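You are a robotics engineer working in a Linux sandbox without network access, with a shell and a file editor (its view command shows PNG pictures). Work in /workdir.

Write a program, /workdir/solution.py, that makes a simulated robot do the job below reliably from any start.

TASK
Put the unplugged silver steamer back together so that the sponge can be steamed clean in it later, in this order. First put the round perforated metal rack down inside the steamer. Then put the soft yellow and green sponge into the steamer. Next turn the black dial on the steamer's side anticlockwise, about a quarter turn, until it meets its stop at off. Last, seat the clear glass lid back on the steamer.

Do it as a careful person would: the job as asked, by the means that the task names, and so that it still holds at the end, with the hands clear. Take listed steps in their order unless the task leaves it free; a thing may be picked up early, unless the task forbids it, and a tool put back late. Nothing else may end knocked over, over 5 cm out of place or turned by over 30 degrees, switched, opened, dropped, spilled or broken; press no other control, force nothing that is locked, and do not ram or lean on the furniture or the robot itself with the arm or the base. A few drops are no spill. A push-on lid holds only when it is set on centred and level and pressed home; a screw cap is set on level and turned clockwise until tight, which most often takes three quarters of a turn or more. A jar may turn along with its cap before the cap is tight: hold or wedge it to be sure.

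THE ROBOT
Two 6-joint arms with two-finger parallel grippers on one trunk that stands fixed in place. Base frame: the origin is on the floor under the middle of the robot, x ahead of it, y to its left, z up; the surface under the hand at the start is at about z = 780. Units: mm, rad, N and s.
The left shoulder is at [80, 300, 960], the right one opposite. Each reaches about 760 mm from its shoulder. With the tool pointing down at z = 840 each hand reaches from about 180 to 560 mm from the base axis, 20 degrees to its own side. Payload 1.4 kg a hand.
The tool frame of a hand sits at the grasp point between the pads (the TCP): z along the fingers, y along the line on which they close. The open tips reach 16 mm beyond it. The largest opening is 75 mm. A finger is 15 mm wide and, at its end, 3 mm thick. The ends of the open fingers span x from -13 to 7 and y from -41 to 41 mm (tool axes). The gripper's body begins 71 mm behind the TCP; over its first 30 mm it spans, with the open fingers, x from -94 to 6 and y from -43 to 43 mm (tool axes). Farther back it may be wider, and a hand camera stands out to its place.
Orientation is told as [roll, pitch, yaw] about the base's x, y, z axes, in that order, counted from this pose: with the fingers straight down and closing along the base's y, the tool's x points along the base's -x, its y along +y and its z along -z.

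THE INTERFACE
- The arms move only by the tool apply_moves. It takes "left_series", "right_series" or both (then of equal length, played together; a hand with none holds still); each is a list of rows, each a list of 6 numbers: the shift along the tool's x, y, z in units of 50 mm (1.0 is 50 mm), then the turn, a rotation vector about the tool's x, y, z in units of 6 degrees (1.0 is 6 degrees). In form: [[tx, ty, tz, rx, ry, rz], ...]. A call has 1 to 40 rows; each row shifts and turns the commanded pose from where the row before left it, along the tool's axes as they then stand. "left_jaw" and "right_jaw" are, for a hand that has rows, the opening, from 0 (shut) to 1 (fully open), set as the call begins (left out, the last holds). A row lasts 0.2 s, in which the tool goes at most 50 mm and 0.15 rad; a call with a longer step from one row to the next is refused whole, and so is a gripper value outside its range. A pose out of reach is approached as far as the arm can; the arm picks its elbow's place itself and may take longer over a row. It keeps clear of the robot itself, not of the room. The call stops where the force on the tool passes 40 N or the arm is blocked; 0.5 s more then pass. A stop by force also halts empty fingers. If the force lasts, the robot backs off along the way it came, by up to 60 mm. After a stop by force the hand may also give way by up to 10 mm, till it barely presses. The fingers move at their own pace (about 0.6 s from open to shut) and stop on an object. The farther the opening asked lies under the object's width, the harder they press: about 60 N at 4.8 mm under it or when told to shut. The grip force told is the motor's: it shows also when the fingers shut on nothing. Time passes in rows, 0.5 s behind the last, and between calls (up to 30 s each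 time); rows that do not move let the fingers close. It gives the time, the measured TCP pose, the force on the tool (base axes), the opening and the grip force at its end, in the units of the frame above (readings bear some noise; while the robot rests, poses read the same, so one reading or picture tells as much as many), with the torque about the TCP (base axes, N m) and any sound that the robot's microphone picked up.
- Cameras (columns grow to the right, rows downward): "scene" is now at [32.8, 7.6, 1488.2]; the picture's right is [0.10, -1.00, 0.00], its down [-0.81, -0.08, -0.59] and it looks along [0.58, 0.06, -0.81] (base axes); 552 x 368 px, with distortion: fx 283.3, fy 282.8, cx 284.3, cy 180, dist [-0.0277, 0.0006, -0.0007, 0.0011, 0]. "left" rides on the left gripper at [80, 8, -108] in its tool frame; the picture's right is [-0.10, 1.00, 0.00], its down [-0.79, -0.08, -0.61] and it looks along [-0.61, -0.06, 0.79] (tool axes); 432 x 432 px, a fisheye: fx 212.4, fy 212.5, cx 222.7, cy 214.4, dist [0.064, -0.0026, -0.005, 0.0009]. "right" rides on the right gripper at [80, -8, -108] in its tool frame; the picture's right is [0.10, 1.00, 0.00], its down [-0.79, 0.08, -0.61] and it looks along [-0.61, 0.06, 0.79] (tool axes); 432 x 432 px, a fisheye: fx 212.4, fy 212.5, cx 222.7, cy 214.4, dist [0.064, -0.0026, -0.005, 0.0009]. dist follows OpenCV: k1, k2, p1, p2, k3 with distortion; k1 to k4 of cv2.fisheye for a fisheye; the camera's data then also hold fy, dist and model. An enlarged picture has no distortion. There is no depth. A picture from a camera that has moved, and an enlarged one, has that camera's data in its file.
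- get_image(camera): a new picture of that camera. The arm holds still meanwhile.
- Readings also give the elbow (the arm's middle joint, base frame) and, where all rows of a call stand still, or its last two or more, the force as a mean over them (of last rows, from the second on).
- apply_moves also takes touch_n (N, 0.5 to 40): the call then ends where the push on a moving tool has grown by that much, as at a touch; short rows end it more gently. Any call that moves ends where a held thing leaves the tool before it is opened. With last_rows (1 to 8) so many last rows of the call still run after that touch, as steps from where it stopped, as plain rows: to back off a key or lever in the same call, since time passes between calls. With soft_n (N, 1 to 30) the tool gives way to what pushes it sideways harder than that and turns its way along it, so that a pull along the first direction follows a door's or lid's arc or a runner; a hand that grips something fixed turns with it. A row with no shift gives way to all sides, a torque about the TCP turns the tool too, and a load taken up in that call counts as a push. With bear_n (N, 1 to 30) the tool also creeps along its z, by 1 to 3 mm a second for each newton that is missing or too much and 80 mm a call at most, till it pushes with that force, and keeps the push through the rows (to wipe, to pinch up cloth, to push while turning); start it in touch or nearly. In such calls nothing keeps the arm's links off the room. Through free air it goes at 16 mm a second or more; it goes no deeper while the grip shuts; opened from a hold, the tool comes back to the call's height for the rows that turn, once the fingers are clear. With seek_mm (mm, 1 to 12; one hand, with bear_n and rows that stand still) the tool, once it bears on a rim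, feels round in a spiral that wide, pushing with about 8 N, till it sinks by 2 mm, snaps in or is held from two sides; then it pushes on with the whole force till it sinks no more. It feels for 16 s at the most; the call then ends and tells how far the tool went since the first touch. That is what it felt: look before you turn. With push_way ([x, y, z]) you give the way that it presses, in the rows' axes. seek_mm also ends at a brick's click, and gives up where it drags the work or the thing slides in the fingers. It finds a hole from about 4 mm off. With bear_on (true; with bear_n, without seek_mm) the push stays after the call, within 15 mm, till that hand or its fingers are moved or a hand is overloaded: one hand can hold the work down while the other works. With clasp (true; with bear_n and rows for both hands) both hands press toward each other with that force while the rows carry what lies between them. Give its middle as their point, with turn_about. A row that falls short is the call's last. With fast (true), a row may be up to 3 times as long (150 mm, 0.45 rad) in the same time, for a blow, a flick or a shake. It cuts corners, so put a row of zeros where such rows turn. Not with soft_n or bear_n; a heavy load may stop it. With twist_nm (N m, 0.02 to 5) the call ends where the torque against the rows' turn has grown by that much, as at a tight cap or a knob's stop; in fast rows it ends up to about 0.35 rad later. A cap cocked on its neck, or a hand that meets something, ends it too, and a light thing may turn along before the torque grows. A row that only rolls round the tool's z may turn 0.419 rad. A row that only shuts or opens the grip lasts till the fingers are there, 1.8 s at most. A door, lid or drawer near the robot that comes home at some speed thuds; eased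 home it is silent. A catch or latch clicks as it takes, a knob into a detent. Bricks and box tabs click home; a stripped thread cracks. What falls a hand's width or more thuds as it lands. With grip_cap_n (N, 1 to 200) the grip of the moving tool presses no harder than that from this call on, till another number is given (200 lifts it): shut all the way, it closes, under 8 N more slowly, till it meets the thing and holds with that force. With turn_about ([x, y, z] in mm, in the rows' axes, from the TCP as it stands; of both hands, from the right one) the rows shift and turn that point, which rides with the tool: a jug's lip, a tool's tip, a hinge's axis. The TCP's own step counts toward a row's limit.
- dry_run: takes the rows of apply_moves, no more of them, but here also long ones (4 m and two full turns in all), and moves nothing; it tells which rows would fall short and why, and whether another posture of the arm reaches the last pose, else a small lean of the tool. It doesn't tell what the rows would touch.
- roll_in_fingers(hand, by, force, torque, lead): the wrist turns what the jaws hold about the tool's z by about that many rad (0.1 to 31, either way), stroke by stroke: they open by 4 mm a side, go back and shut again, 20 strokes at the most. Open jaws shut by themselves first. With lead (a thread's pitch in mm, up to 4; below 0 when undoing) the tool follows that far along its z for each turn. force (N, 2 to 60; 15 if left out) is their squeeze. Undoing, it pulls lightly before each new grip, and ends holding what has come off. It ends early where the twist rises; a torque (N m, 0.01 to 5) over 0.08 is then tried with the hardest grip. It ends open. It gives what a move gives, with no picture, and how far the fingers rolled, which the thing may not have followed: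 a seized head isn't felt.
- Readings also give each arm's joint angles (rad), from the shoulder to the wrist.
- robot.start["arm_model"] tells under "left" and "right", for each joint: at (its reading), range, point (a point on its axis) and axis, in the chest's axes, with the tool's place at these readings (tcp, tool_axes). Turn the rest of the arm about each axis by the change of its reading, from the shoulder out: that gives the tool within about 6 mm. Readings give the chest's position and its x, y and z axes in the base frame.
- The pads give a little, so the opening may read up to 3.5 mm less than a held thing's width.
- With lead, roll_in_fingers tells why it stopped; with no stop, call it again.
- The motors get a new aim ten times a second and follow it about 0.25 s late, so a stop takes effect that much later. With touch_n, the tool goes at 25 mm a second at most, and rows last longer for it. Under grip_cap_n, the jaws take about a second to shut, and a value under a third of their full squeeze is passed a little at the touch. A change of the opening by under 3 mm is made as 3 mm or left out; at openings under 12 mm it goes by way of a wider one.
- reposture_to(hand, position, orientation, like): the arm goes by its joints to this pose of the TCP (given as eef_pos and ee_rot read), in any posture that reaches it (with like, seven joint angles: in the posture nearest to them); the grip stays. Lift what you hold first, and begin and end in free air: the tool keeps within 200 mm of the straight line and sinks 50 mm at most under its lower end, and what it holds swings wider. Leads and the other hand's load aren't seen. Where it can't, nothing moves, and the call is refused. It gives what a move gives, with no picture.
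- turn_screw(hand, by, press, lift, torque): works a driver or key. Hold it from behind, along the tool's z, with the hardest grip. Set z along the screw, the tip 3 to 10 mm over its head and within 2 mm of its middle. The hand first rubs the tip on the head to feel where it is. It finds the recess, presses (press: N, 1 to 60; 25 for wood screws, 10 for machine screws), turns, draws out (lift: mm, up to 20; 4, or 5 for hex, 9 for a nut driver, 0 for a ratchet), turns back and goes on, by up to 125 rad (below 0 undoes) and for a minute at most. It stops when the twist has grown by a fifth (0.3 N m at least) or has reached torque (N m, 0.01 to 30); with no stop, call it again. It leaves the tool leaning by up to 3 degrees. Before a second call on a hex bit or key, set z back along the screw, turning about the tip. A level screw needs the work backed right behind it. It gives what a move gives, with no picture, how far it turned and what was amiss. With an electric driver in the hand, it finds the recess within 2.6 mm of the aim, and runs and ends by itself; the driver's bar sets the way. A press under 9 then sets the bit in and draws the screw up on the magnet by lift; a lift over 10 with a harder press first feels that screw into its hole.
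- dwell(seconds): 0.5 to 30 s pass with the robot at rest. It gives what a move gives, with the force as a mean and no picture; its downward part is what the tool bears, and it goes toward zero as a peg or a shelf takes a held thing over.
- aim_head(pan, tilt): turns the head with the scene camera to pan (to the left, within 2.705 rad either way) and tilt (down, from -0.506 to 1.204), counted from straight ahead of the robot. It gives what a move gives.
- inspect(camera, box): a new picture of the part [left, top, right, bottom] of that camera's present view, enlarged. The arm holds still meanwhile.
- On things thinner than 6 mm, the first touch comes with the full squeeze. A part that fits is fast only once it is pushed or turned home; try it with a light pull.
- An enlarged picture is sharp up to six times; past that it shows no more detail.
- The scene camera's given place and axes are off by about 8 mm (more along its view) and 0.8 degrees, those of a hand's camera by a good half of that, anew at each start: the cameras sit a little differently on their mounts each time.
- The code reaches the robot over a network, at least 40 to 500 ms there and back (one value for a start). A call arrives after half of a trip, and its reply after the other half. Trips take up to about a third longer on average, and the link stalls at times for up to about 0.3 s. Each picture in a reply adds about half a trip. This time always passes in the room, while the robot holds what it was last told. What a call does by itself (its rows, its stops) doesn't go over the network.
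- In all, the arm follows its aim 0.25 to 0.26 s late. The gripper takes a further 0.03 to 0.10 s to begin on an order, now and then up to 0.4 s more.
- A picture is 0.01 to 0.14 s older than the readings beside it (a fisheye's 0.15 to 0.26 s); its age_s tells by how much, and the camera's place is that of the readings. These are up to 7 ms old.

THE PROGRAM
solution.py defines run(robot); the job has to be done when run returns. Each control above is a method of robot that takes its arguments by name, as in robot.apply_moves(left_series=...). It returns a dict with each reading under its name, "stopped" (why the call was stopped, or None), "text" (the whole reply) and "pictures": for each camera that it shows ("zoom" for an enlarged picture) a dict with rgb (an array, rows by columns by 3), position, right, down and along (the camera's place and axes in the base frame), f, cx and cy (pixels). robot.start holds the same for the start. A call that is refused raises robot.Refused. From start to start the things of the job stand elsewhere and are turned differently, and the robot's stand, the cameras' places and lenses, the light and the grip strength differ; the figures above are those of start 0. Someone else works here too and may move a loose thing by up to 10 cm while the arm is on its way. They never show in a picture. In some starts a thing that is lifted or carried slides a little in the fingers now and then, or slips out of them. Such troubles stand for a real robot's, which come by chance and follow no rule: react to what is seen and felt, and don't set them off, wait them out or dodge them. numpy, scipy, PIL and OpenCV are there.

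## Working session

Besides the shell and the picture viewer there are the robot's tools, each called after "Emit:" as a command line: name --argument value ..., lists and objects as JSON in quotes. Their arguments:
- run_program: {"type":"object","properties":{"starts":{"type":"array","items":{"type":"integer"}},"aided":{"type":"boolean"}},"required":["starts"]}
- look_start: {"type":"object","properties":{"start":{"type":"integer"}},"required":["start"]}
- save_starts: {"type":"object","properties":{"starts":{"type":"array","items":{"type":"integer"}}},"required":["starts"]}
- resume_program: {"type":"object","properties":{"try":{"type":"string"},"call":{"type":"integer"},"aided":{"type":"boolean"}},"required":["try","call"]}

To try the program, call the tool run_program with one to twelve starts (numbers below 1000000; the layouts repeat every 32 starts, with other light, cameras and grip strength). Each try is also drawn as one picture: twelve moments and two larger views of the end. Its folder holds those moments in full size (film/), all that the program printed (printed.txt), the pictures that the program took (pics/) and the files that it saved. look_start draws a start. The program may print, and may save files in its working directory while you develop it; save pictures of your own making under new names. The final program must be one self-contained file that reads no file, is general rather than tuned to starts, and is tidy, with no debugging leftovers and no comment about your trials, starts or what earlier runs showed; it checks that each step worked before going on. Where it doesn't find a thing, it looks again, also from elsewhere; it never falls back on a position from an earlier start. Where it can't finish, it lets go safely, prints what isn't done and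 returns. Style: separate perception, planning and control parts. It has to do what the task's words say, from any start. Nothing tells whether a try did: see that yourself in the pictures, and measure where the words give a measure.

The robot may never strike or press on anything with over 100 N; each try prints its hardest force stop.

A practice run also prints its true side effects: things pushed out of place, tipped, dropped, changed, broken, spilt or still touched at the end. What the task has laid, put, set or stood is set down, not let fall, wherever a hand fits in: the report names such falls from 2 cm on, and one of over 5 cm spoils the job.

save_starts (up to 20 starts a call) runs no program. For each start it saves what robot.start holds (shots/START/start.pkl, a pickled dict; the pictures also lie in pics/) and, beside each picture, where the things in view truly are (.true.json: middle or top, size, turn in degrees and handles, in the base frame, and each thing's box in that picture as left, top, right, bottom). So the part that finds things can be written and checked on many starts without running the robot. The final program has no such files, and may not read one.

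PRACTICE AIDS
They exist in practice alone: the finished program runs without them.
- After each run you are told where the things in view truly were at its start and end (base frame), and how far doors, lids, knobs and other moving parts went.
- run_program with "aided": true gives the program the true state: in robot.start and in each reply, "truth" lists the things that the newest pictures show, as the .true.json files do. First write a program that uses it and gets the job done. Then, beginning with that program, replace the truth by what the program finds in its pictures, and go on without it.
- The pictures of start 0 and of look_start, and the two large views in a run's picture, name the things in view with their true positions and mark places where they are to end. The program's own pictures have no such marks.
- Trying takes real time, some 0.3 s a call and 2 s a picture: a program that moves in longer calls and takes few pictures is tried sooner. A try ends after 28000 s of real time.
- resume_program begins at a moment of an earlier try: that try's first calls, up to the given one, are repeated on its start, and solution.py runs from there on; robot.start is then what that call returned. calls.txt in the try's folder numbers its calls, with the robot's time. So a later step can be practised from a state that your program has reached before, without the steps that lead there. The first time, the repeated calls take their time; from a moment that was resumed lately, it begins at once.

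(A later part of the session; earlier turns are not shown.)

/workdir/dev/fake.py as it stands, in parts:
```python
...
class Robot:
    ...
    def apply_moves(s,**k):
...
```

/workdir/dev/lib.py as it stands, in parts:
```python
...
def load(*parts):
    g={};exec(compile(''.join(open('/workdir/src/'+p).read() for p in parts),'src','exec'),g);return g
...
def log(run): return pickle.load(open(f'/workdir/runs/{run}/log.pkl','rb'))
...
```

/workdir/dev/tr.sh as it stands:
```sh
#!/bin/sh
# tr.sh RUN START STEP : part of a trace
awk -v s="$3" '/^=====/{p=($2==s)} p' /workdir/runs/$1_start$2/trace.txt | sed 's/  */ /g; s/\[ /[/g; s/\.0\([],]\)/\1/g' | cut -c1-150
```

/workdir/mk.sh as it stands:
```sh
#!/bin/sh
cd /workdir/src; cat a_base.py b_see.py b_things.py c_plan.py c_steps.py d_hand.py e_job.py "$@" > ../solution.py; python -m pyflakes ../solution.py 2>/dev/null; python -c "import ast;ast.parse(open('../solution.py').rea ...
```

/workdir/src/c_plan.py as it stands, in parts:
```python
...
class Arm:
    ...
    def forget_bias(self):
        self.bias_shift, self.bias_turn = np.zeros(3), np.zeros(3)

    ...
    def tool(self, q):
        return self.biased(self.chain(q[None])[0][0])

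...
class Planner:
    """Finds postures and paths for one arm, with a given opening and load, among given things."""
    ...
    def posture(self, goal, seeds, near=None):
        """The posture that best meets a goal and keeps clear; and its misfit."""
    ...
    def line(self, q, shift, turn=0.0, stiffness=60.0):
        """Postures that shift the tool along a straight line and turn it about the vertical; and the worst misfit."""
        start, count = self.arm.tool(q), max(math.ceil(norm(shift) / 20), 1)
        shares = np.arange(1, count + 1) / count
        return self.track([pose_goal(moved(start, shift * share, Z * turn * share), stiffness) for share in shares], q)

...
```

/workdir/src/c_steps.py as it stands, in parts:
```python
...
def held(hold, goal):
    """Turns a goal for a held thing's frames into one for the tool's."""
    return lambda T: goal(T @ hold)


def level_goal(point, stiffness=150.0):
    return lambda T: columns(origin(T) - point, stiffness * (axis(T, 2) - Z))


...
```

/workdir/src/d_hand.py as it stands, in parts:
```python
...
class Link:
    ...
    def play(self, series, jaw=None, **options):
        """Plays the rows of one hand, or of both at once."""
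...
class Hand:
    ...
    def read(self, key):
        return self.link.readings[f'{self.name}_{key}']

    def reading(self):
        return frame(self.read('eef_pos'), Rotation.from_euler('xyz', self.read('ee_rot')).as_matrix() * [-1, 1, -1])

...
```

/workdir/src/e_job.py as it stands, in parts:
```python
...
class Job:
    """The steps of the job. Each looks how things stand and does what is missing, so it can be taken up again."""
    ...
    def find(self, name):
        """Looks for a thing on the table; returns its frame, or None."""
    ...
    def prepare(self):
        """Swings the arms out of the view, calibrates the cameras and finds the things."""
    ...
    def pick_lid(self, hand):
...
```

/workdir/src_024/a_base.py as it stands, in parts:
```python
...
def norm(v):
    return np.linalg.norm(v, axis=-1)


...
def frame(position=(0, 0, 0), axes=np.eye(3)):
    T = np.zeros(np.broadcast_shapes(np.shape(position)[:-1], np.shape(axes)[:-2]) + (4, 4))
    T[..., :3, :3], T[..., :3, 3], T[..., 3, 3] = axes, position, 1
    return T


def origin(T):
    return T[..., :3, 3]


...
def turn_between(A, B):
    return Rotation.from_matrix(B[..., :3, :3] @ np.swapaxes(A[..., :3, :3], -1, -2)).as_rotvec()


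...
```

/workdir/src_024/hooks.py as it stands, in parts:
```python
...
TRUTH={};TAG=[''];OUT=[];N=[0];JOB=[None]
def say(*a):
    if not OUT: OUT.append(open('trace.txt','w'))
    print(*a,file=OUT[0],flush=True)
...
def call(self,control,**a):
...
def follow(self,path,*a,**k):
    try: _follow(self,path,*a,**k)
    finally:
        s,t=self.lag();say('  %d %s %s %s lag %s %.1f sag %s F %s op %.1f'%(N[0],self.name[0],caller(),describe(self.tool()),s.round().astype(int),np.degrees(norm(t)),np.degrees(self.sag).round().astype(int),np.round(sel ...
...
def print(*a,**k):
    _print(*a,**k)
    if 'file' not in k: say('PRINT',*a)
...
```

```bash
cd /workdir/dev; python sm.py 025 6; sh tr.sh 025 55 put_lid | head -60
```

```text
32 pot [607  17] moved 4 rack [1, -1, 865] t0.0 .69/44(45) .95/2(0) sponge [-19, 24, 911] t dial 210.0 lid [-1, 0, 1045] t0.0
        !! 44 None [('right hand out of reach, approached as far as the arm can', "row 1 (row 1: the arm can't take t
       put_rack: a move fell short: out of reach
       turn_dial: the fingers missed the dial's bar
34 pot [648 -15] moved 21 rack [2, -1, 865] t0.0 .53/58(58) .85/44(45) .82/44(45) .92/3(0) sponge [-17, -10, 911] t dial 210.0 lid [-2, 3, 1045] t0.0
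        !! 172 stopped in row 2 (left hand): the arm was blocked; the commanded pose is now the measured one [('stopp
       return_steamer: a move fell short: stopped in row 2 (left hand): the arm was blocked
43 pot [581 -26] moved 4 rack [1, -2, 865] t0.0 .76/44(45) .93/2(0) sponge [-16, -19, 911] t dial 209.8 lid [-4, 2, 1045] t0.0
49 pot [607  11] moved 4 rack [2, 0, 865] t0.0 .47/58(60) .66/44(46) .75/45(46) .94/2(0) sponge [9, -15, 911] t dial 209.8 lid [-2, 1, 1045] t0.0
53 pot [603   0] moved 4 rack [-1, -1, 865] t0.0 .52/58(58) .75/46(46) .86/44(46) .94/2(0) sponge [-3, -14, 911] t dial 210.0 lid [-2, 1, 1045] t0.0
55 pot [626  26] moved 20 rack [0, 0, 865] t0.0 .73/48(45) .86/45(45) .90/1(0) sponge [-25, -18, 911] t dial 210.0 lid [-214, 310, 811] t0.0
        !! 30 stopped in row 8 (left hand): the arm was blocked; the commanded pose is now the measured one [('stoppe
       put_rack: a move fell short: stopped in row 8 (left hand): the arm was blocked; the 
        !! 63 stopped in row 8 (left hand): the arm was blocked; the commanded pose is now the measured one [('stoppe
       put_rack: a move fell short: stopped in row 8 (left hand): the arm was blocked; the 
        !! 282 stopped in row 7 (left hand): the arm was blocked; the commanded pose is now the measured one [('stopp
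       put_lid: a move fell short: stopped in row 7 (left hand): the arm was blocked; the c
61 pot [653 100] moved 22 rack [3, -1, 865] t0.0 .62/57(57) .82/45(45) .93/1(0) sponge [-17, -6, 911] t dial 209.8 lid [0, 0, 1045] t0.0
       return_steamer: the steamer is not back in its place
        !! 210 stopped in row 6 (right hand): the arm was blocked; the commanded pose is now the measured one [('stop
       return_steamer: a move fell short: stopped in row 6 (right hand): the arm was blocke
62 pot [653   0] moved 28 rack [3, -1, 865] t0.0 .78/45(46) .81/45(46) .93/2(0) sponge [-21, -2, 911] t dial 209.9 lid [-1, 1, 1045] t0.0
===== put_lid
 263 fit lid measure<find 0.60 [418.9 347.7 778.5] yaw -2 tilt 0.3 high 75 off [-1. -0. -1.] [0. -0. -2.]
 265 fit steamer measure<find 0.57 [622. 9. 1021.1] yaw 179 tilt 0.5 high 100 off [-2. -3. 1.] [0. 0. -91.]
 266 l go<pick_lid [378 322 884][30 27 -1] lag [-1 1 -2] 0.5 sag [0 0 0 0 0 0] F [1 0 1] op 70.2
 268 fit lid measure<shifted 0.25 [410.8 343.7 794.7] yaw -2 tilt 3.0 high 122 off [4. -4. 15.] [3. 2. 0.]
 269 fit lid sight<pick_lid 0.21 [419.7 343.2 800.8] yaw 2 tilt 6.3 high -36 off [1. -4. 21.] [-4. -5. 4.]
 270 l pick_lid<put_lid [390 321 868][40 27 0] lag [-1 1 0] 0.3 sag [0 0 0 0 0 0] F [-3 2 0] op 70.2
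 271 fit lid sight<pick_lid 0.28 [414.5 349.8 779.5] yaw -11 tilt 4.2 high 127 off [-4. 2. -1.] [3. 3. -8.]
 272 l pick_lid<put_lid [420 347 837][45 28 0] lag [-1 1 1] 0.1 sag [0 0 0 0 0 0] F [-3 0 2] op 70.2
 TRUE lid c [418, 348, 811] y -2.0 t 0
 273 l jaw grip<pick_lid [419 350 837][46 28 1] op 42.4
 TRUE lid c [403, 346, 837] y -3.0 t 4
 274 l lift<pick_lid [407 347 864][46 31 3] lag [12 1 18] 4.8 sag [0 0 0 0 0 0] F [1 0 -7] op 42.4
 TRUE lid c [415, 345, 885] y -3.0 t 1
 275 l lift<pick_lid [416 346 914][44 28 0] lag [2 2 3] 1.5 sag [0 -2 -1 -2 1 0] F [1 1 -7] op 42.4
 TRUE lid c [618, 40, 1062] y -72.0 t 2
 276 l go<seat_lid [616 22 1118][-24 27 2] lag [-1 -8 19] 4.2 sag [0 -1 -1 -3 2 0] F [-2 3 -7] op 42.1
 TRUE lid c [619, 30, 1090] y -74.0 t 4
 278 l settle<seat_lid [617 13 1147][-27 22 1] lag [-2 1 -10] 1.1 sag [0 -2 -2 -4 0 0] F [11 -6 2] op 42.1
 TRUE lid c [616, 30, 1070] y -74.0 t 2
 279 l settle<seat_lid [614 14 1128][-27 25 1] lag [1 0 9] 2.0 sag [0 -2 -1 -3 0 0] F [6 -4 0] op 42.1
 280 fit held lid measure<weigh 0.40 [615.7 26.8 1037.6] yaw -77 tilt 2.3 high -124 off [1. 15. -33.] [-1. 3. -2.]
 TRUE lid c [616, 15, 1062] y -78.0 t 1
 281 l bring_to<seat_lid [615 4 1103][-30 25 3] lag [-2 1 15] 2.5 sag [0 -2 -1 -3 0 0] F [12 -7 3] op 42.1
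 TRUE lid c [603, 20, 1066] y -78.0 t 2
 !! 282 stopped in row 7 (left hand): the arm was blocked; the commanded pose is now the measured one [('stopped in row 7 (left hand)', 'the arm was b
 282 l settle<seat_lid [604 10 1103][-30 27 3] lag [0 0 1] 0.1 sag [0 0 0 0 0 0] F [2 -1 0] op 42.1
PRINT put_lid: a move fell short: stopped in row 7 (left hand): the arm was blocked; the commanded pose is now the measured one
 TRUE lid c [262, 572, 932] y 9.0 t 38
 TRUE lid c [259, 573, 931] y 9.0 t 38
 284 l go<rest [249 615 965][53 62 -10] lag [-15 12 45] 5.4 sag [0 0 0 0 0 0] F [3 2 -3] op 42.1
 286 fit steamer measure<find 0.58 [622.2 8.9 1021.1] yaw -1 tilt 0.4 high 104 off [-2. 3. 1.] [0. 0. -1.]
 TRUE lid c [623, 25, 1081] y -78.0 t 9
 TRUE lid c [622, 21, 1081] y -79.0 t 10
 288 l go<seat_lid [613 7 1139][-30 22 4] lag [-2 0 13] 1.3 sag [0 0 0 0 0 0] F [-13 7 -12] op 42.1
 290 fit steamer measure<shifted 0.23 [620.6 9.6 1025.9] yaw 177 tilt 3.1 high 25 off [-22. -19. 6.] [1. -3. -2.]
 TRUE lid c [610, 25, 1056] y -79.0 t 3
 !! 291 stopped in row 6 (left hand): the arm was blocked; the commanded pose is now the measured one [('stopped in row 6 (left hand)', 'the arm was b
 291 l settle<seat_lid [606 10 1111][-31 28 3] lag [0 0 0] 0.1 sag [0 0 0 0 0 0] F [-4 2 -6] op 42.4
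PRINT put_lid: a move fell short: stopped in row 6 (left hand): the arm was blocked; the commanded pose is now the measured one
 TRUE lid c [261, 571, 930] y 10.0 t 35
 TRUE lid c [258, 572, 930] y 11.0 t 35
 293 l go<rest [248 614 966][53 62 -11] lag [-15 13 44] 5.5 sag [0 0 0 0 0 0] F [3 4 -3] op 42.1
 295 fit steamer measure<find 0.57 [622.6 8.9 1020.7] yaw -1 tilt 0.4 high 100 off [-1. 3. 1.] [0. 0. -1.]
 TRUE lid c [624, 25, 1067] y -78.0 t 9
 TRUE lid c [622, 21, 1072] y -79.0 t 9
 297 l go<seat_lid [612 6 1140][-30 22 4] lag [-1 0 12] 1.5 sag [0 0 0 0 0 0] F [4 -2 0] op 42.1
 299 fit steamer measure<shifted 0.19 [671.5 10.2 1012.8] yaw 160 tilt 2.8 high -5 off [-27. -15. -7.] [0. -3. -19.]
 TRUE dial c [504, 13, 832] n 210.0
 TRUE lid c [619, 22, 1059] y -79.0 t 6
 !! 300 stopped in row 6 (left hand): the arm was blocked; the commanded pose is now the measured one [('stopped in row 6 (left hand)', 'the arm was b
 300 l settle<seat_lid [612 8 1125][-31 25 3] lag [0 0 0] 0.2 sag [0 0 0 0 0 0] F [-6 2 -7] op 42.1
PRINT put_lid: a move fell short: stopped in row 6 (left hand): the arm was blocked; the commanded pose is now the measured one
 TRUE lid c [247, 570, 934] y 11.0 t 31
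 TRUE lid c [243, 569, 934] y 12.0 t 31
 302 l go<rest [236 618 986][58 62 -5] lag [-3 8 24] 3.2 sag [0 0 0 0 0 0] F [2 2 -4] op 41.9
 304 fit steamer measure<find 0.57 [622.4 8.9 1020.8] yaw -1 tilt 0.4 high 101 off [-2. 3. 1.] [0. 0. -1.]
 TRUE lid c [618, 28, 1056] y -78.0 t 3
 TRUE lid c [617, 26, 1055] y -78.0 t 3
 306 l go<seat_lid [611 9 1130][-30 24 4] lag [1 -3 22] 3.6 sag [0 0 0 0 0 0] F [-2 2 -5] op 41.9
```

```bash
cd /workdir/dev; cat > t15.py <<'EOF'
from lib import *
np.set_printoptions(precision=2,suppress=True,linewidth=200)
for e in log('025_start55'):
    if 275<e['n']<312 or e['n']<70 and e['n']>15: r=e['readings'];print(e['n'],e['tag'][:30],r['left_eef_pos'],np.array(r['left_joint angles']),r['left_force'])
EOF
python t15.py; ls ../runs/025_start55; sed -n 278,292p ../runs/025_start55/calls.txt | cut -c1-250; sh tr.sh 025 55 put_rack | grep -E "both|PLUG|TRUE steamer|!!" | head -50 | cut -c1-110
```

```text
16 sight<check_steamer<grasp_rim [575.2, 120.7, 1094.4] [0.4  0.7  0.   0.57 1.08 1.87 0.31] [-5.6, 3.2, -4.8]
18 sight<check_steamer<grasp_rim [575.3, 120.5, 1094.5] [0.4  0.7  0.   0.57 1.08 1.87 0.31] [-6.1, 2.8, -4.5]
19 survey<shifted<recheck [575.3, 120.5, 1094.5] [0.4  0.7  0.   0.57 1.08 1.87 0.31] [-6.1, 2.8, -4.5]
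39 survey<find<find [239.4, 626.6, 1009.0] [-1.08  0.06  0.    1.7   0.85  1.55  0.01] [1.6, 2.2, 0.4]
40 measure<find<find [239.4, 626.6, 1009.0] [-1.08  0.06  0.    1.7   0.85  1.55  0.01] [1.6, 2.2, 0.4]
42 sight<check_steamer<grasp_rim [555.0, 117.1, 1098.7] [0.42 0.66 0.   0.59 1.14 1.86 0.33] [-7.9, 4.7, -6.1]
44 sight<check_steamer<grasp_rim [554.9, 116.8, 1099.2] [0.42 0.66 0.   0.59 1.14 1.86 0.33] [-4.3, 2.6, -2.9]
45 survey<shifted<recheck [554.9, 116.8, 1099.2] [0.42 0.66 0.   0.59 1.14 1.86 0.33] [-4.3, 2.6, -2.9]
277 survey<shifted<recheck [616.2, 22.5, 1117.9] [ 0.47  0.76  0.    0.59  0.69  1.61 -0.01] [-2.2, 2.8, -7.0]
280 measure<weigh<seat_lid [614.5, 14.2, 1127.6] [ 0.48  0.76  0.    0.56  0.69  1.58 -0.01] [6.2, -3.5, 0.2]
285 survey<find<find [249.0, 614.6, 964.9] [-1.07  0.09  0.    1.83  0.74  1.5   0.05] [3.1, 2.2, -3.0]
286 measure<find<find [249.0, 614.6, 964.9] [-1.07  0.09  0.    1.83  0.74  1.5   0.05] [3.1, 2.2, -3.0]
289 survey<shifted<recheck [613.2, 7.0, 1138.9] [ 0.48  0.72  0.    0.62  0.61  1.53 -0.08] [-13.3, 6.9, -12.1]
290 measure<shifted<recheck [613.2, 7.0, 1138.9] [ 0.48  0.72  0.    0.62  0.61  1.53 -0.08] [-13.3, 6.9, -12.1]
294 survey<find<find [248.2, 613.9, 966.3] [-1.07  0.09  0.    1.82  0.76  1.5   0.06] [3.4, 3.8, -3.3]
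295 measure<find<find [248.2, 613.9, 966.3] [-1.07  0.09  0.    1.82  0.76  1.5   0.06] [3.4, 3.8, -3.3]
298 survey<shifted<recheck [612.4, 6.3, 1139.5] [ 0.48  0.73  0.    0.61  0.62  1.52 -0.08] [3.9, -1.8, -0.3]
299 measure<shifted<recheck [612.4, 6.3, 1139.5] [ 0.48  0.73  0.    0.61  0.62  1.52 -0.08] [3.9, -1.8, -0.3]
303 survey<find<find [236.5, 618.2, 986.2] [-1.08  0.07  0.    1.76  0.83  1.54  0.03] [2.0, 1.9, -4.1]
304 measure<find<find [236.5, 618.2, 986.2] [-1.08  0.07  0.    1.76  0.83  1.54  0.03] [2.0, 1.9, -4.1]
307 survey<shifted<recheck [610.7, 9.4, 1129.8] [ 0.48  0.73  0.    0.61  0.65  1.53 -0.08] [-1.7, 2.1, -5.1]
308 measure<shifted<recheck [610.7, 9.4, 1129.8] [ 0.48  0.73  0.    0.61  0.65  1.53 -0.08] [-1.7, 2.1, -5.1]
calls.txt
film
film.png
log.pkl
pics
printed.txt
solution.py
trace.txt
278 630.8 s apply_moves
279 632.5 s apply_moves
280 632.6 s inspect
281 635.2 s apply_moves
282 637.7 s apply_moves
283 646.7 s apply_moves
284 647.7 s apply_moves
285 647.8 s get_image
286 648.5 s inspect
287 658.4 s apply_moves
288 659.4 s apply_moves
289 659.5 s get_image
290 659.8 s inspect
291 662.6 s apply_moves
292 671.9 s apply_moves
 TRUE steamer c [626, 26, 900] y -92.0 t 0
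 TRUE steamer c [623, 25, 900] y -92.0 t 0
 27 l both [622 122 1008][3 48 0] lag [2 1 14] 2 V 4.0 err 50 Fz 0 op 16.4
 27 r both [631 -75 1012][1 36 0] lag [1 0 13] 1 V 4.0 err 51 Fz -6 op 16.9
 TRUE steamer c [622, 24, 900] y -93.0 t 0
 28 l both [621 122 1012][3 48 -1] lag [3 1 10] 2 V 5.4 err 59 Fz 1 op 16.4
 28 r both [630 -76 1012][1 36 0] lag [3 1 13] 2 V 5.3 err 62 Fz -6 op 16.9
 TRUE steamer c [621, 24, 900] y -93.0 t 0
 29 l both [620 122 1011][3 48 -1] lag [5 1 11] 2 V 6.4 err 68 Fz -12 op 16.4
 29 r both [630 -76 1012][1 37 0] lag [3 1 12] 2 V 6.2 err 71 Fz -15 op 16.9
 TRUE steamer c [600, 23, 900] y -92.0 t 0
 !! 30 stopped in row 8 (left hand): the arm was blocked; the commanded pose is now the measured one [('stoppe
 30 l both [596 118 1003][3 51 0] lag [0 0 -1] 0 V 6.8 err 0 Fz -5 op 16.1
 30 r both [607 -77 1009][1 39 -1] lag [0 0 0] 0 V 6.4 err 0 Fz 0 op 16.9
 TRUE steamer c [599, 23, 900] y -93.0 t 0
 31 l both [594 119 1002][3 51 0] lag [1 -1 -15] 1 V 6.8 err 16 Fz 10 op 16.1
 31 r both [606 -78 1008][1 38 -1] lag [2 0 -14] 1 V 6.4 err 21 Fz 10 op 16.9
 32 l both [594 118 1003][3 51 0] lag [0 0 -2] 0 V 6.8 err 3 Fz 5 op 16.1
 32 r both [606 -78 1009][1 38 -1] lag [0 0 0] 0 V 6.4 err 6 Fz 4 op 16.9
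 TRUE steamer c [596, 22, 900] y -93.0 t 0
 58 l both [598 120 1011][2 53 0] lag [2 1 10] 2 V 4.0 err 45 Fz -10 op 16.4
 58 r both [605 -78 1008][2 42 0] lag [2 1 14] 2 V 4.0 err 48 Fz -10 op 16.6
 TRUE steamer c [592, 22, 901] y -93.0 t 0
 59 l both [596 119 1012][2 53 0] lag [4 2 9] 2 V 5.0 err 52 Fz -10 op 16.4
 59 r both [603 -78 1011][2 43 0] lag [4 1 11] 2 V 5.4 err 57 Fz -13 op 16.6
 TRUE steamer c [589, 21, 901] y -94.0 t 1
 60 l both [595 119 1013][2 53 0] lag [6 2 9] 2 V 6.0 err 59 Fz -1 op 16.4
 60 r both [600 -79 1009][2 43 0] lag [7 2 12] 3 V 6.4 err 68 Fz -16 op 16.6
 TRUE steamer c [589, 22, 903] y -93.0 t 1
 61 l both [594 120 1015][2 53 0] lag [6 2 6] 2 V 6.8 err 63 Fz -14 op 16.4
 61 r both [601 -78 1011][2 43 0] lag [7 1 11] 3 V 6.9 err 69 Fz -12 op 16.6
 TRUE steamer c [590, 20, 901] y -94.0 t 0
 62 l both [595 118 1013][1 53 0] lag [5 3 8] 2 V 7.5 err 70 Fz -3 op 16.4
 62 r both [602 -79 1013][2 43 0] lag [6 2 9] 2 V 7.1 err 69 Fz -13 op 16.6
 TRUE steamer c [571, 22, 900] y -94.0 t 0
 !! 63 stopped in row 8 (left hand): the arm was blocked; the commanded pose is now the measured one [('stoppe
 63 l both [571 118 1003][2 56 1] lag [0 1 1] 0 V 7.5 err 0 Fz -7 op 16.4
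 63 r both [578 -78 1009][3 46 0] lag [0 0 -1] 0 V 7.1 err 0 Fz 3 op 15.9
 64 l both [572 118 1002][2 56 0] lag [0 0 -14] 1 V 7.5 err 14 Fz 6 op 16.1
 64 r both [578 -79 1008][4 45 1] lag [1 0 -15] 2 V 7.1 err 20 Fz 8 op 15.9
 65 l both [571 118 1003][2 56 0] lag [0 0 -1] 0 V 7.5 err 1 Fz -7 op 16.1
 65 r both [578 -78 1009][4 44 1] lag [0 0 0] 0 V 7.1 err 5 Fz 5 op 15.9
 TRUE steamer c [569, 21, 900] y -94.0 t 0
 86 l both [570 121 1011][0 56 0] lag [2 0 13] 3 V 4.0 err 39 Fz -6 op 16.6
 86 r both [577 -77 1012][4 48 0] lag [1 -1 14] 2 V 4.0 err 44 Fz -15 op 15.9
 TRUE steamer c [566, 20, 900] y -93.0 t 0
 87 l both [567 119 1012][-1 56 0] lag [5 1 12] 4 V 5.3 err 48 Fz 2 op 16.6
 87 r both [576 -79 1013][4 48 0] lag [2 0 12] 2 V 5.4 err 53 Fz -11 op 15.9
 TRUE steamer c [565, 20, 901] y -93.0 t 0
 88 l both [566 121 1013][-1 56 0] lag [5 0 11] 4 V 6.5 err 56 Fz -5 op 16.6
```

```bash
cd /workdir; cat > src/x6.py <<'EOF'
def run(robot):
    job=JOB[0]=Job(robot);job.prepare();S=job.find('steamer')
    hand=job.hands[0];job.pick_lid(hand);hand.arm.forget_bias();job.link.call('aim_head',pan=0.,tilt=.72)
    def show(tag,r=None):
        r=job.link.call('dwell',seconds=0.5)
        job.link.call('get_image',camera='scene')
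        say('X',tag,'aim',origin(hand.aim),'err',origin(hand.aim-hand.reading()),'%.1f'%np.degrees(norm(turn_between(hand.aim,hand.reading()))),'q',np.degrees(hand.posture()),'dq',np.degrees(hand.command-hand.posture()),'F',hand.read('force'),'true-read',np.array(TRUTH['lid']['centre'])-origin(hand.reading()))
    for xy in((440,200),(540,60),(600,20)):
        P=Planner(hand.arm,{},45)
        q=P.posture(held(hand.load[1],level_goal(np.array([*xy,1160.]))),hand.goal)[0]
        hand.sag=np.zeros(6)
        try:
            hand.follow(hand.line(Z*(1150-origin(hand.tool())[2])),20.)
            hand.follow([q],20.);show('at')
            for i in range(5):
                hand.follow(hand.line(Z*12),15.);show('up')
            for i in range(3):
                hand.follow(hand.line(-Z*12),15.);show('down')
        except Trouble as e:
            say('X',e);show('stop');hand.link.play({hand:np.zeros((3,6))});show('zero rows')
EOF
./mk.sh hooks.py x6.py; for s in 32 34 43 49 53 61 62; do echo $s; sh dev/tr.sh 025 $s put_lid | grep -E "go<seat|settle<seat|held lid" | head -4 | cut -c1-120; done
```

```text
32
 227 l go<seat_lid [591 26 1128][-26 29 1] lag [2 -6 11] 3.2 sag [0 -1 -2 -3 2 1] F [-10 6 -11] op 42.4
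 230 l settle<seat_lid [594 19 1137][-28 27 0] lag [-1 1 2] 0.6 sag [0 -1 -3 -4 0 0] F [6 -4 0] op 42.4
 231 fit held lid measure<weigh 0.46 [573. 15.8 1091.4] yaw -46 tilt 4.1 high -13 off [-23. -4. 11.] [-1. -3. -2.]
 233 fit held lid measure<weigh 0.50 [595. 21.3 1049.4] yaw -43 tilt 1.9 high -27 off [-1. -1. 0.] [-0. -0. 0.]
34
 223 l go<seat_lid [615 -7 1126][-28 23 0] lag [-1 -9 10] 3.4 sag [0 -1 -1 -3 2 0] F [-6 2 -7] op 42.7
 226 l settle<seat_lid [616 -19 1128][-30 22 0] lag [-2 3 9] 1.0 sag [0 -1 -2 -4 0 0] F [-3 2 -7] op 42.7
 227 l settle<seat_lid [611 -16 1149][-30 20 0] lag [3 0 -12] 0.7 sag [0 -2 -2 -4 0 0] F [3 -2 -3] op 42.7
 228 fit held lid measure<weigh 0.42 [617.3 -29. 1079.9] yaw -81 tilt 6.3 high -34 off [-0. -10. -10.] [0. 1. -1.]
43
 200 l go<seat_lid [577 -17 1134][-30 27 1] lag [2 -4 4] 1.6 sag [0 -1 -2 -4 1 0] F [-8 6 -10] op 40.2
 202 l settle<seat_lid [580 -22 1141][-31 26 1] lag [-1 1 -3] 0.4 sag [0 -1 -3 -5 0 0] F [5 -2 0] op 40.2
 203 fit held lid measure<weigh 0.39 [582.5 -35.3 1075.4] yaw -28 tilt 6.5 high -174 off [2. -9. -9.] [1. 9. 5.]
 205 l settle<seat_lid [577 -27 1107][-20 23 5] lag [1 1 0] 0.2 sag [0 -2 -2 -5 0 0] F [-2 2 -7] op 40.2
49
 220 l go<seat_lid [594 29 1133][-25 29 1] lag [5 -2 5] 2.0 sag [0 -2 -2 -3 1 0] F [-6 2 -8] op 42.3
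 223 l settle<seat_lid [600 28 1135][-26 27 1] lag [-2 0 3] 0.5 sag [0 -1 -3 -5 0 0] F [-9 4 -10] op 42.3
 224 fit held lid measure<weigh 0.45 [604.5 23.2 1081.9] yaw -61 tilt 5.1 high -9 off [5. -2. 3.] [-1. -4. 0.]
 226 l settle<seat_lid [606 26 1100][-27 32 -1] lag [-2 0 4] 0.6 sag [0 -2 -3 -5 0 0] F [5 -2 -2] op 42.3
53
 230 l go<seat_lid [581 8 1117][-31 32 -1] lag [13 2 17] 5.6 sag [0 -1 -1 0 -3 0] F [-4 3 -7] op 42.9
 233 l settle<seat_lid [596 10 1118][-28 29 0] lag [-2 0 16] 2.6 sag [0 -1 -2 -3 -1 0] F [-6 3 -9] op 42.9
 234 l settle<seat_lid [592 11 1144][-28 27 0] lag [2 -1 -10] 0.3 sag [0 -2 -3 -3 0 0] F [10 -4 2] op 42.9
 235 fit held lid measure<weigh 0.48 [595.9 18.4 1070.4] yaw 72 tilt 2.1 high -10 off [-0. 12. -18.] [2. 3. 6.]
61
 291 l go<seat_lid [636 101 1132][-17 27 1] lag [-1 -7 7] 2.4 sag [0 -2 -1 -3 2 0] F [-8 3 -9] op 42.4
 293 l settle<seat_lid [638 94 1135][-19 26 1] lag [-3 0 4] 0.7 sag [0 -2 -1 -4 0 0] F [1 0 -4] op 42.4
 294 l settle<seat_lid [634 96 1134][-19 27 1] lag [1 -1 4] 1.4 sag [0 -3 -1 -3 0 0] F [8 -3 0] op 42.4
 295 fit held lid measure<weigh 0.46 [638.2 101. 1061.9] yaw -43 tilt 1.8 high 136 off [5. 6. -15.] [1. 2. 1.]
62
 204 l go<seat_lid [605 18 1128][-25 26 0] lag [5 -7 10] 3.3 sag [0 -2 -1 -2 2 1] F [-7 3 -9] op 42.9
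 207 l settle<seat_lid [612 11 1136][-27 24 1] lag [-3 0 2] 0.6 sag [0 -1 -3 -4 1 0] F [2 0 -3] op 42.9
 208 fit held lid measure<weigh 0.50 [600.4 7.1 1075.4] yaw -49 tilt 4.2 high -50 off [-14. -1. -3.] [-2. 1. 4.]
 210 l settle<seat_lid [613 8 1096][-27 26 3] lag [-1 0 8] 1.0 sag [0 -1 -2 -4 0 0] F [-13 7 -10] op 42.9
```

Emit:
run_program --starts '[55]' --aided true

```text
start 55: the program crashed; ended at 118 s after 86 calls; force stops 0; side effects: steamer lid is still touched; picture: runs/026_start55/film.png
truly, at the start (base frame, mm): steaming rack middle [616.0, -226.0, 810.0], turned 169.0 degrees; food steamer middle [626.0, 26.0, 900.0], turned -91.0 degrees; sponge middle [374.0, -233.0, 796.0]; food steamer heat dial middle [511.0, 28.0, 832.0], turned to 120.0 degrees (shut 210.0, open 0.0); food steamer lid middle [416.0, 350.0, 811.0], turned -2.0 degrees; net mat middle [747.0, -492.0, 782.0], its own corners [[898.0, -630.0, 783.0], [901.0, -357.0, 781.0], [612.0, -339.0, 781.0], [593.0, -627.0, 782.0]], 100% lying open
truly, at the end (base frame, mm): steaming rack middle [616.0, -226.0, 810.0], turned 169.0 degrees; food steamer middle [626.0, 26.0, 900.0], turned -91.0 degrees; sponge middle [374.0, -233.0, 796.0]; food steamer heat dial middle [511.0, 28.0, 832.0], turned to 120.0 degrees (shut 210.0, open 0.0); food steamer lid middle [581.0, 47.0, 1104.0], turned -74.0 degrees; food steamer cord middle [818.0, 70.0, 791.0]
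truly, parts that move: food steamer heat dial turns from 210 (shut) to 0 (open) degrees: 120 at the start, 120 to 120 on the way, 120 at the end
Traceback (most recent call last):
  File "solution.py", line 1840, in run
    hand.follow(hand.line(Z*12),15.);show('up')
    ~~~~~~~~~~~^^^^^^^^^^^^^^^^^^^^^
  File "solution.py", line 1782, in follow
    try: _follow(self,path,*a,**k)
         ~~~~~~~^^^^^^^^^^^^^^^^^^
  File "solution.py", line 987, in follow
    self.link.play({self: self.rows_along(path, pace)}, jaw, **options)
    ~~~~~~~~~~~~~~^^^^^^^^^^^^^^^^^^^^^^^^^^^^^^^^^^^^^^^^^^^^^^^^^^^^^
  File "solution.py", line 925, in play
    raise Trouble(f"a move fell short: {reply['stopped'] or 'out of reach'}")
<run_path>.Trouble: a move fell short: stopped in row 5 (left hand): the arm was blocked; the commanded pose is now the measured one

During handling of the above exception, another exception occurred:

Traceback (most recent call last):
  File "solution.py", line 1844, in run
    say('X',e);show('stop');hand.link.play({hand:np.zeros((3,6))});show('zero rows')
                            ~~~~~~~~~~~~~~^^^^^^^^^^^^^^^^^^^^^^^^
  File "solution.py", line 925, in play
    raise Trouble(f"a move fell short: {reply['stopped'] or 'out of reach'}")
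<run_path>.Trouble: a move fell short: stopped in row 3 (left hand): the arm was blocked; the commanded pose is now the measured one
```

```bash
cd /workdir; grep -E "^X|!!" runs/026_start55/trace.txt | sed 's/  */ /g; s/\[ /[/g' | cut -c1-220
```

```text
X at aim [440.3 198.3 1215.1] err [6. -2.2 26.8] 5.5 q [20.5 -3.2 74.3 54.1 105.3 8. ] dq [0.1 -0.7 -2. -3. 0.2 -0.4] F [-2.1, 2.1, -8.3] true-read [3.7 10.5 -50.3]
X up aim [440.2 198.4 1226.8] err [5.6 -0.5 25.5] 5.7 q [20.7 -1.8 69.9 56.5 105.3 8. ] dq [-0. -1. -1.2 -3.5 0.3 -0.5] F [-1.2, 0.8, -8.7] true-read [4.4 11.1 -50.3]
X up aim [440.1 198.5 1238.4] err [5.7 -0.7 24.7] 5.5 q [20.7 -0.9 66.2 58.3 105.4 7.7] dq [-0. -0.7 -1.3 -3.5 0.2 -0.4] F [-1.1, 1.4, -6.1] true-read [4.6 10.8 -50.7]
X up aim [440.1 198.6 1250.1] err [4.9 -0.5 25.7] 5.6 q [20.7 0.4 62.3 60.2 105.4 7.5] dq [0. -0.8 -1.3 -3.5 0.2 -0.4] F [-1.9, 1.0, -8.0] true-read [4.8 9.9 -50.4]
X up aim [440. 198.7 1261.6] err [4.6 0.2 28.1] 5.9 q [20.9 1.5 59.1 61.7 105.4 7.2] dq [-0.2 -0.6 -2.1 -3.2 0.2 -0.3] F [-1.1, 1.7, -7.8] true-read [5.6 10.5 -51.5]
X up aim [439.9 198.8 1273.1] err [3.5 0.2 27.7] 6.1 q [20.8 3.3 54.3 63.9 105.2 7. ] dq [-0. -1. -1.5 -3.6 0.5 -0.3] F [0.0, 0.0, -4.5] true-read [6.6 9.4 -51.4]
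X down aim [437. 199.9 1264.9] err [3.1 1.1 30.7] 7.3 q [20.9 1.8 58.2 62.7 105.4 7.3] dq [-0.2 -1.9 -0.3 -4.9 0.3 0.1] F [3.3, -1.1, 1.2] true-read [5.1 10.2 -51.2]
X down aim [437.2 199.9 1253.2] err [3.4 0.1 28.5] 6.5 q [20.6 0. 62.8 60.1 105.2 7.6] dq [-0. -1.5 -0.8 -4.2 0.5 0.1] F [2.7, -1.2, -0.4] true-read [5.2 9.2 -51.7]
X down aim [437.4 200.1 1241.5] err [3.8 1.5 29.5] 6.4 q [20.8 -1.4 67.2 57.8 105.2 8. ] dq [-0.2 -1.4 -1.2 -3.8 0.5 -0.1] F [1.3, -0.7, -3.4] true-read [4.4 9.4 -51. ]
X at aim [536.3 59.9 1211.5] err [3. -3. 29.7] 5.8 q [26.8 30.2 34.6 57.2 90.3 -0.5] dq [-0.1 -1.4 -0.6 -3.7 -0.6 -0.5] F [-5.1, 2.7, -8.8] true-read [5.7 14.1 -52.8]
X up aim [532.9 61.6 1233.7] err [0.4 -1.6 40.3] 7.6 q [26.8 29.5 34.3 56.4 90.4 -0.8] dq [-0.1 -2.5 -0.3 -4.7 -0.7 -0.2] F [5.7, -2.7, 1.6] true-read [6.5 12.8 -54.4]
X up aim [532.1 62. 1244.9] err [-0.3 -0.9 41.2] 7.5 q [26.8 28.3 35.1 54.7 90.3 -0.9] dq [-0.1 -2.1 -1.1 -4.3 -0.6 -0.1] F [-1.7, 0.4, -6.2] true-read [8.6 12.1 -54.7]
X up aim [531.4 62.4 1256.1] err [0.3 -1. 38.9] 7.2 q [26.8 27.4 34.9 53.6 90.2 -0.9] dq [-0.1 -1.9 -0.9 -4.4 -0.5 -0.1] F [-3.2, 0.2, -7.7] true-read [9.9 11.6 -55.2]
 !! 67 stopped in row 5 (left hand): the arm was blocked; the commanded pose is now the measured one [('stopped in row 5 (left hand)', 'the arm was blocked; the commanded pose is now the measured one')]
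X a move fell short: stopped in row 5 (left hand): the arm was blocked; the commanded pose is now the measured one
X stop aim [525.3 65.3 1193.7] err [0. 0. 0.1] 0.0 q [26.8 27.7 36.5 56.6 89.9 -0.8] dq [0. 0. 0. 0. 0.1 0. ] F [-0.5, 1.2, -3.9] true-read [5.7 12.7 -52.6]
X zero rows aim [525.3 65.3 1193.7] err [-0.1 0.1 0.2] 0.0 q [26.8 27.7 36.5 56.6 89.9 -0.8] dq [0. 0. 0. 0. 0.1 0. ] F [-1.0, 0.3, -4.5] true-read [5.6 12.8 -52.5]
X at aim [584.4 26.5 1205.4] err [-7.9 -0.1 19.5] 3.1 q [27.4 39.3 28.2 43.8 90.4 -1. ] dq [0.2 -4.6 5.8 -4.3 -0.3 0.5] F [-1.0, 1.7, -6.6] true-read [11.7 12.4 -61.9]
X up aim [579.8 29. 1226.6] err [-7.6 1.1 24.2] 3.9 q [27.5 37.2 29.4 42.4 90.5 -0.9] dq [0.1 -4.2 4.6 -4.1 -0.5 0.4] F [0.7, -0.4, -5.9] true-read [14.6 11.1 -61.4]
X up aim [578.9 29.4 1237.8] err [-7.5 1.3 23.1] 3.7 q [27.5 36.4 29.5 41.1 90.4 -0.9] dq [0.1 -4. 4.5 -4. -0.4 0.4] F [7.4, -3.8, 1.8] true-read [16.6 9.9 -61.7]
 !! 83 stopped in row 5 (left hand): the arm was blocked; the commanded pose is now the measured one [('stopped in row 5 (left hand)', 'the arm was blocked; the commanded pose is now the measured one')]
X a move fell short: stopped in row 5 (left hand): the arm was blocked; the commanded pose is now the measured one
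X stop aim [580.7 31.3 1191.5] err [0. 0.1 0.2] 0.1 q [27.4 36.2 31.4 44.4 90.3 -0.7] dq [0. 0. -0.1 0. 0. 0. ] F [1.3, -1.0, -1.7] true-read [12.3 10.8 -58.3]
 !! 86 stopped in row 3 (left hand): the arm was blocked; the commanded pose is now the measured one [('stopped in row 3 (left hand)', 'the arm was blocked; the commanded pose is now the measured one')]
```

```bash
cd /workdir; cat > src/x6.py <<'EOF'
def run(robot):
    job=JOB[0]=Job(robot);job.prepare();S=job.find('steamer')
    hand=job.hands[0];job.pick_lid(hand);hand.arm.forget_bias()
    def show(tag):
        say('X',tag,'read',origin(hand.reading()),'err',origin(hand.aim-hand.reading()),'%.1f'%np.degrees(norm(turn_between(hand.aim,hand.reading()))),'q',np.degrees(hand.posture())[1:4],'F',hand.read('force'),'t %.1f'%job.link.readings['clock'])
    def rows(tag,r):
        before=hand.reading()
        for row in r:
            hand.aim=hand.aim@frame(np.array(row[:3])*50)
        reply=robot.apply_moves(left_series=r);job.link.readings.update(reply)
        if reply['stopped']:
            hand.aim=before;show(tag+' BLOCK '+reply['stopped'][:18])
            if not N[1:]: N.append(1);say('X',reply['text'])
        else: show(tag)
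        return reply['stopped']
    def up(mm,n): return [[*(hand.aim[2,:3]*mm/50/n),0,0,0]]*n
    hand.follow(hand.line(Z*(1150-origin(hand.tool())[2])),20.)
    for xy in((440,200),(520,100),(560,60),(590,40),(610,20)):
        P=Planner(hand.arm,{},45)
        q=P.posture(held(hand.load[1],level_goal(np.array([*xy,1130.]))),hand.goal)[0]
        hand.sag=np.zeros(6);hand.command=hand.posture()
        try:
            hand.follow([q],20.);show('at')
        except Trouble as e:
            say('X',e);show('stop')
        rows('zero3',[[0]*6]*3);rows('zero10',[[0]*6]*10)
        for i in range(3):
            rows('up',up(10,1));rows('zero3',[[0]*6]*3)
EOF
./mk.sh hooks.py x6.py
```

```text
(no output)
```

Emit:
run_program --starts '[55]' --aided true

```text
start 55: the program ran to its end; ended at 115 s after 70 calls; force stops 6, the hardest at 40 N; side effects: steamer lid is still touched; picture: runs/027_start55/film.png
truly, at the start (base frame, mm): steaming rack middle [616.0, -226.0, 810.0], turned 169.0 degrees; food steamer middle [626.0, 26.0, 900.0], turned -91.0 degrees; sponge middle [374.0, -233.0, 796.0]; food steamer heat dial middle [511.0, 28.0, 832.0], turned to 120.0 degrees (shut 210.0, open 0.0); food steamer lid middle [416.0, 350.0, 811.0], turned -2.0 degrees; net mat middle [747.0, -492.0, 782.0], its own corners [[898.0, -630.0, 783.0], [901.0, -357.0, 781.0], [612.0, -339.0, 781.0], [593.0, -627.0, 782.0]], 100% lying open
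truly, at the end (base frame, mm): steaming rack middle [616.0, -226.0, 810.0], turned 169.0 degrees; food steamer middle [626.0, 26.0, 900.0], turned -91.0 degrees; sponge middle [374.0, -233.0, 796.0]; food steamer heat dial middle [511.0, 28.0, 832.0], turned to 120.0 degrees (shut 210.0, open 0.0); food steamer lid middle [586.0, 50.0, 1053.0], turned -74.0 degrees; food steamer cord middle [818.0, 70.0, 791.0]; raw flower cracker middle [859.0, 178.0, 786.0]
truly, parts that move: food steamer heat dial turns from 210 (shut) to 0 (open) degrees: 120 at the start, 120 to 120 on the way, 120 at the end
```

```bash
cd /workdir; sed -n '/^X at/,$p' runs/027_start55/trace.txt | grep -v TRUE | sed 's/  */ /g; s/\[ /[/g' | cut -c1-150
```

```text
X at read [435.1 198.4 1161. ] err [4.4 -0.1 23.7] 4.9 q [-2.1 79.7 52.3] F [-2.6, 1.1, -7.0] t 51.4
X zero3 read [435.1 198.3 1161. ] err [4.4 -0. 23.7] 4.9 q [-2.1 79.7 52.3] F [-1.4, 2.0, -7.9] t 52.5
X zero10 read [435.2 198.2 1161.2] err [4.3 0.1 23.5] 4.9 q [-2. 79.6 52.3] F [-2.5, 1.8, -7.5] t 55.1
X up read [435.1 197.8 1172. ] err [4.4 0.5 22.7] 4.7 q [-1. 76. 54.7] F [-2.5, 3.1, -9.0] t 55.9
X zero3 read [435.1 197.8 1172.1] err [4.4 0.5 22.6] 4.7 q [-1. 76. 54.7] F [-1.8, 1.6, -7.6] t 57.1
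X up read [434.8 197.9 1182.4] err [4.7 0.4 22.3] 4.7 q [0.3 71.9 57.5] F [-2.7, 3.0, -10.0] t 57.9
X zero3 read [434.9 198. 1182.4] err [4.6 0.3 22.3] 4.7 q [0.3 71.9 57.5] F [-1.6, 2.4, -7.7] t 59.1
X up read [435.9 197.5 1193.4] err [3.6 0.8 21.3] 4.6 q [2. 67.4 60.2] F [-2.8, 2.4, -9.0] t 59.9
X zero3 read [435.9 197.4 1193.5] err [3.6 0.9 21.2] 4.6 q [2. 67.4 60.2] F [-2.6, 2.1, -8.6] t 61.1
 27 l run<_run_code [515 100 1157][-5 33 3] lag [4 1 29] 5.7 sag [0 0 0 0 0 0] F [-4 4 -8] op 42.4
X at read [515.2 99.7 1156.8] err [5.5 -2.2 28.8] 5.8 q [19.8 55.6 50.4] F [-3.8, 3.6, -7.8] t 64.3
X zero3 read [515.2 99.7 1156.9] err [5.5 -2.2 28.7] 5.8 q [19.8 55.7 50.4] F [-0.2, 0.1, -3.8] t 65.5
X zero10 read [515.2 99.7 1156.8] err [5.5 -2.2 28.8] 5.8 q [19.8 55.7 50.4] F [0.4, -0.5, -3.9] t 68.1
X up read [514.6 99.8 1169.9] err [6.1 -2.3 25.7] 5.1 q [20.9 51.1 53.1] F [-8.8, 6.3, -13.3] t 68.8
X zero3 read [514.6 99.9 1170.2] err [6.1 -2.4 25.4] 5.1 q [20.9 51.1 53.1] F [-4.9, 3.2, -8.7] t 70.0
X up read [516. 99.3 1179.9] err [4.7 -1.8 25.7] 5.1 q [23.6 44.5 57.1] F [-7.0, 4.8, -13.3] t 70.8
X zero3 read [515.9 99.2 1180.2] err [4.8 -1.7 25.4] 5.1 q [23.6 44.5 57.1] F [-4.1, 3.5, -8.9] t 72.0
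X up read [515.8 98.9 1189.4] err [4.9 -1.4 26.2] 5.1 q [26.3 37.5 61.3] F [-7.5, 5.2, -12.2] t 72.8
X zero3 read [515.7 99. 1189.6] err [5. -1.5 26. ] 5.0 q [26.3 37.5 61.3] F [-3.2, 3.7, -9.5] t 74.0
 28 l run<_run_code [555 64 1151][-24 34 1] lag [4 -2 36] 6.6 sag [0 0 0 0 0 0] F [-8 4 -12] op 42.4
X at read [554.7 63.6 1150.6] err [6.1 -1.4 32.6] 6.2 q [33.9 35.3 55.1] F [-8.3, 3.8, -12.2] t 76.6
X zero3 read [554.7 63.7 1150.9] err [6.1 -1.5 32.3] 6.2 q [33.8 35.3 55.1] F [-4.6, 1.2, -7.9] t 77.8
X zero10 read [554.8 63.7 1151. ] err [6. -1.5 32.2] 6.2 q [33.8 35.3 55.1] F [-4.0, 1.8, -7.2] t 80.4
X up read [555.2 63.8 1172.4] err [5.6 -1.6 20.8] 4.2 q [37.7 24. 60.5] F [-7.4, 3.5, -8.9] t 81.2
X zero3 read [555.8 63.3 1165. ] err [5. -1.1 28.2] 5.2 q [38.1 24.5 60.7] F [-7.0, 2.7, -10.5] t 82.4
X up BLOCK stopped in row 1 ( read [556.3 62. 1119.9] err [-0.5 1.3 45.1] 7.2 q [41.1 26. 63.3] F [8.6, -5.4, 3.3] t 83.4
X clock: 83.4
left_eef_pos: [556.3, 62.0, 1119.9]
left_ee_rot: [0.028, -0.864, -0.463]
left_force: [8.6, -5.4, 3.3]
left_moment: [0.05, -0.12, 0.01]
left_opening: 42.4
left_finger_force: 50.7
left_joint angles: [0.454, 0.717, 0.0, 0.454, 1.105, 1.592, -0.005]
left_elbow: [233.8, 215.1, 1159.1]
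left hand out of reach, approached as far as the arm can: row 1 (row 1: the arm can't take that pose from this posture; short by 8.0 mm and 0.0 rad)
right_eef_pos: [232.1, -626.9, 1010.5]
right_ee_rot: [-0.007, -0.524, -1.086]
right_force: [0.9, -0.4, 0.0]
right_moment: [-0.02, 0.02, 0.0]
right_opening: 74.9
right_finger_force: 0.1
right_joint angles: [-1.082, 0.061, 0.0, 1.682, 0.876, 1.578, 0.003]
right_elbow: [77.0, -331.9, 1224.0]
left joints allow a turn about the tool's z of: [2.094, -2.094]
chest position: [-0.1, -0.1, 960.2]
chest axes: [[1.0, 0.0, 0.0], [0.0, 1.0, 0.0], [0.0, 0.0, 1.0]]
head pan, tilt: [0.002, 0.977]
stops so far: 1, the hardest at 40 N
stopped in row 1 (left hand): the force on the tool passed its limit at 40 N (the readings are from after the stop); the commanded pose is now the mea
X zero3 read [557.2 61.8 1127.8] err [-1.4 1.5 37.2] 5.8 q [40.7 25.7 62.7] F [8.7, -4.9, 4.0] t 84.6
X up BLOCK stopped in row 1 ( read [556. 60.6 1133.2] err [1.2 1.2 -5.4] 1.8 q [39.4 27.2 61.5] F [-2.8, 0.1, -4.8] t 85.9
X zero3 read [555. 61. 1120.7] err [2.2 0.8 7.1] 1.8 q [39.7 28.6 61.7] F [10.1, -6.1, 5.2] t 87.1
 29 l run<_run_code [577 42 1140][-27 30 2] lag [5 2 42] 6.8 sag [0 0 0 0 0 0] F [-6 3 -10] op 42.4
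X at read [577. 42.5 1140.1] err [6.5 -1.1 41. ] 6.9 q [35.6 38.4 46.5] F [-6.2, 3.4, -9.9] t 90.0
X zero3 read [577.3 43.3 1140.6] err [6.2 -1.9 40.5] 6.9 q [35.6 38.4 46.4] F [-0.8, -0.7, -7.3] t 91.2
X zero10 read [577.3 43.3 1140.9] err [6.2 -1.9 40.2] 6.8 q [35.5 38.4 46.4] F [0.3, 0.2, -5.8] t 93.8
X up read [573.1 45.4 1178.7] err [10.4 -4. 12.4] 3.1 q [36.9 29. 50.7] F [-8.8, 5.0, -11.5] t 94.6
X zero3 read [574. 45. 1167.5] err [9.5 -3.6 23.6] 4.9 q [37.9 28.7 51.8] F [-7.5, 3.7, -10.3] t 95.8
X up BLOCK stopped in row 1 ( read [575.8 43. 1126.8] err [-1.8 2. 40.7] 6.2 q [41.6 27.8 55.2] F [-7.6, 3.9, -9.9] t 97.3
X zero3 read [575.2 44.1 1121.2] err [-1.2 0.9 46.3] 7.2 q [41.7 28.4 55.5] F [10.8, -4.6, 5.8] t 98.5
X up BLOCK stopped in row 1 ( read [573.7 45.3 1131.9] err [1.5 -1.2 -10.7] 1.3 q [41. 27.9 55.5] F [-3.8, 1.2, -6.1] t 100.1
X zero3 read [571.6 45.2 1117.8] err [3.6 -1.1 3.4] 1.2 q [41.5 28.9 56.3] F [10.4, -5.7, 5.0] t 101.3
 !! 30 stopped in row 10 (left hand): the arm was blocked; the commanded pose is now the measured one [('stopped in row 10 (left hand)', 'the arm was 
 30 l run<_run_code [583 35 1117][-27 33 1] lag [0 1 0] 0.2 sag [0 0 0 0 0 0] F [-4 2 -6] op 42.4
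X a move fell short: stopped in row 10 (left hand): the arm was blocked; the commanded pose is now the measured one
X stop read [583.1 34.6 1116.9] err [0. 0. 0.] 0.0 q [38.5 37.7 46.4] F [-3.8, 1.8, -5.7] t 104.5
X zero3 read [583.1 34.5 1116.9] err [0. 0.1 0. ] 0.0 q [38.5 37.7 46.4] F [-2.9, 1.4, -5.3] t 105.7
X zero10 read [583.1 34.5 1116.9] err [0. 0.1 0. ] 0.0 q [38.5 37.7 46.4] F [-3.2, 1.5, -5.2] t 108.3
X up read [585.1 33.3 1135.4] err [-2. 1.3 -8.5] 1.9 q [40.5 30.9 49.2] F [-10.6, 5.6, -10.1] t 109.1
X zero3 read [583.2 34.4 1130.3] err [-0.1 0.2 -3.4] 0.8 q [40.7 30.8 50.2] F [-9.4, 5.5, -10.2] t 110.3
X up BLOCK stopped in row 1 ( read [586. 33.8 1121.4] err [-2.8 0.6 8.9] 1.5 q [43.3 27.4 52.5] F [-10.3, 5.7, -11.9] t 111.6
X zero3 read [586. 33.8 1121.5] err [-2.8 0.6 8.8] 1.5 q [43.3 27.4 52.5] F [-11.8, 5.7, -12.1] t 112.8
X up BLOCK stopped in row 1 ( read [587.5 32.9 1119.4] err [-1.5 0.9 2.1] 0.1 q [43.5 27.6 52. ] F [-10.9, 5.2, -8.2] t 113.7
X zero3 read [588.4 32.4 1121.4] err [-2.4 1.4 0.1] 0.3 q [44.3 25.8 52.8] F [8.5, -4.1, 5.3] t 114.9
```

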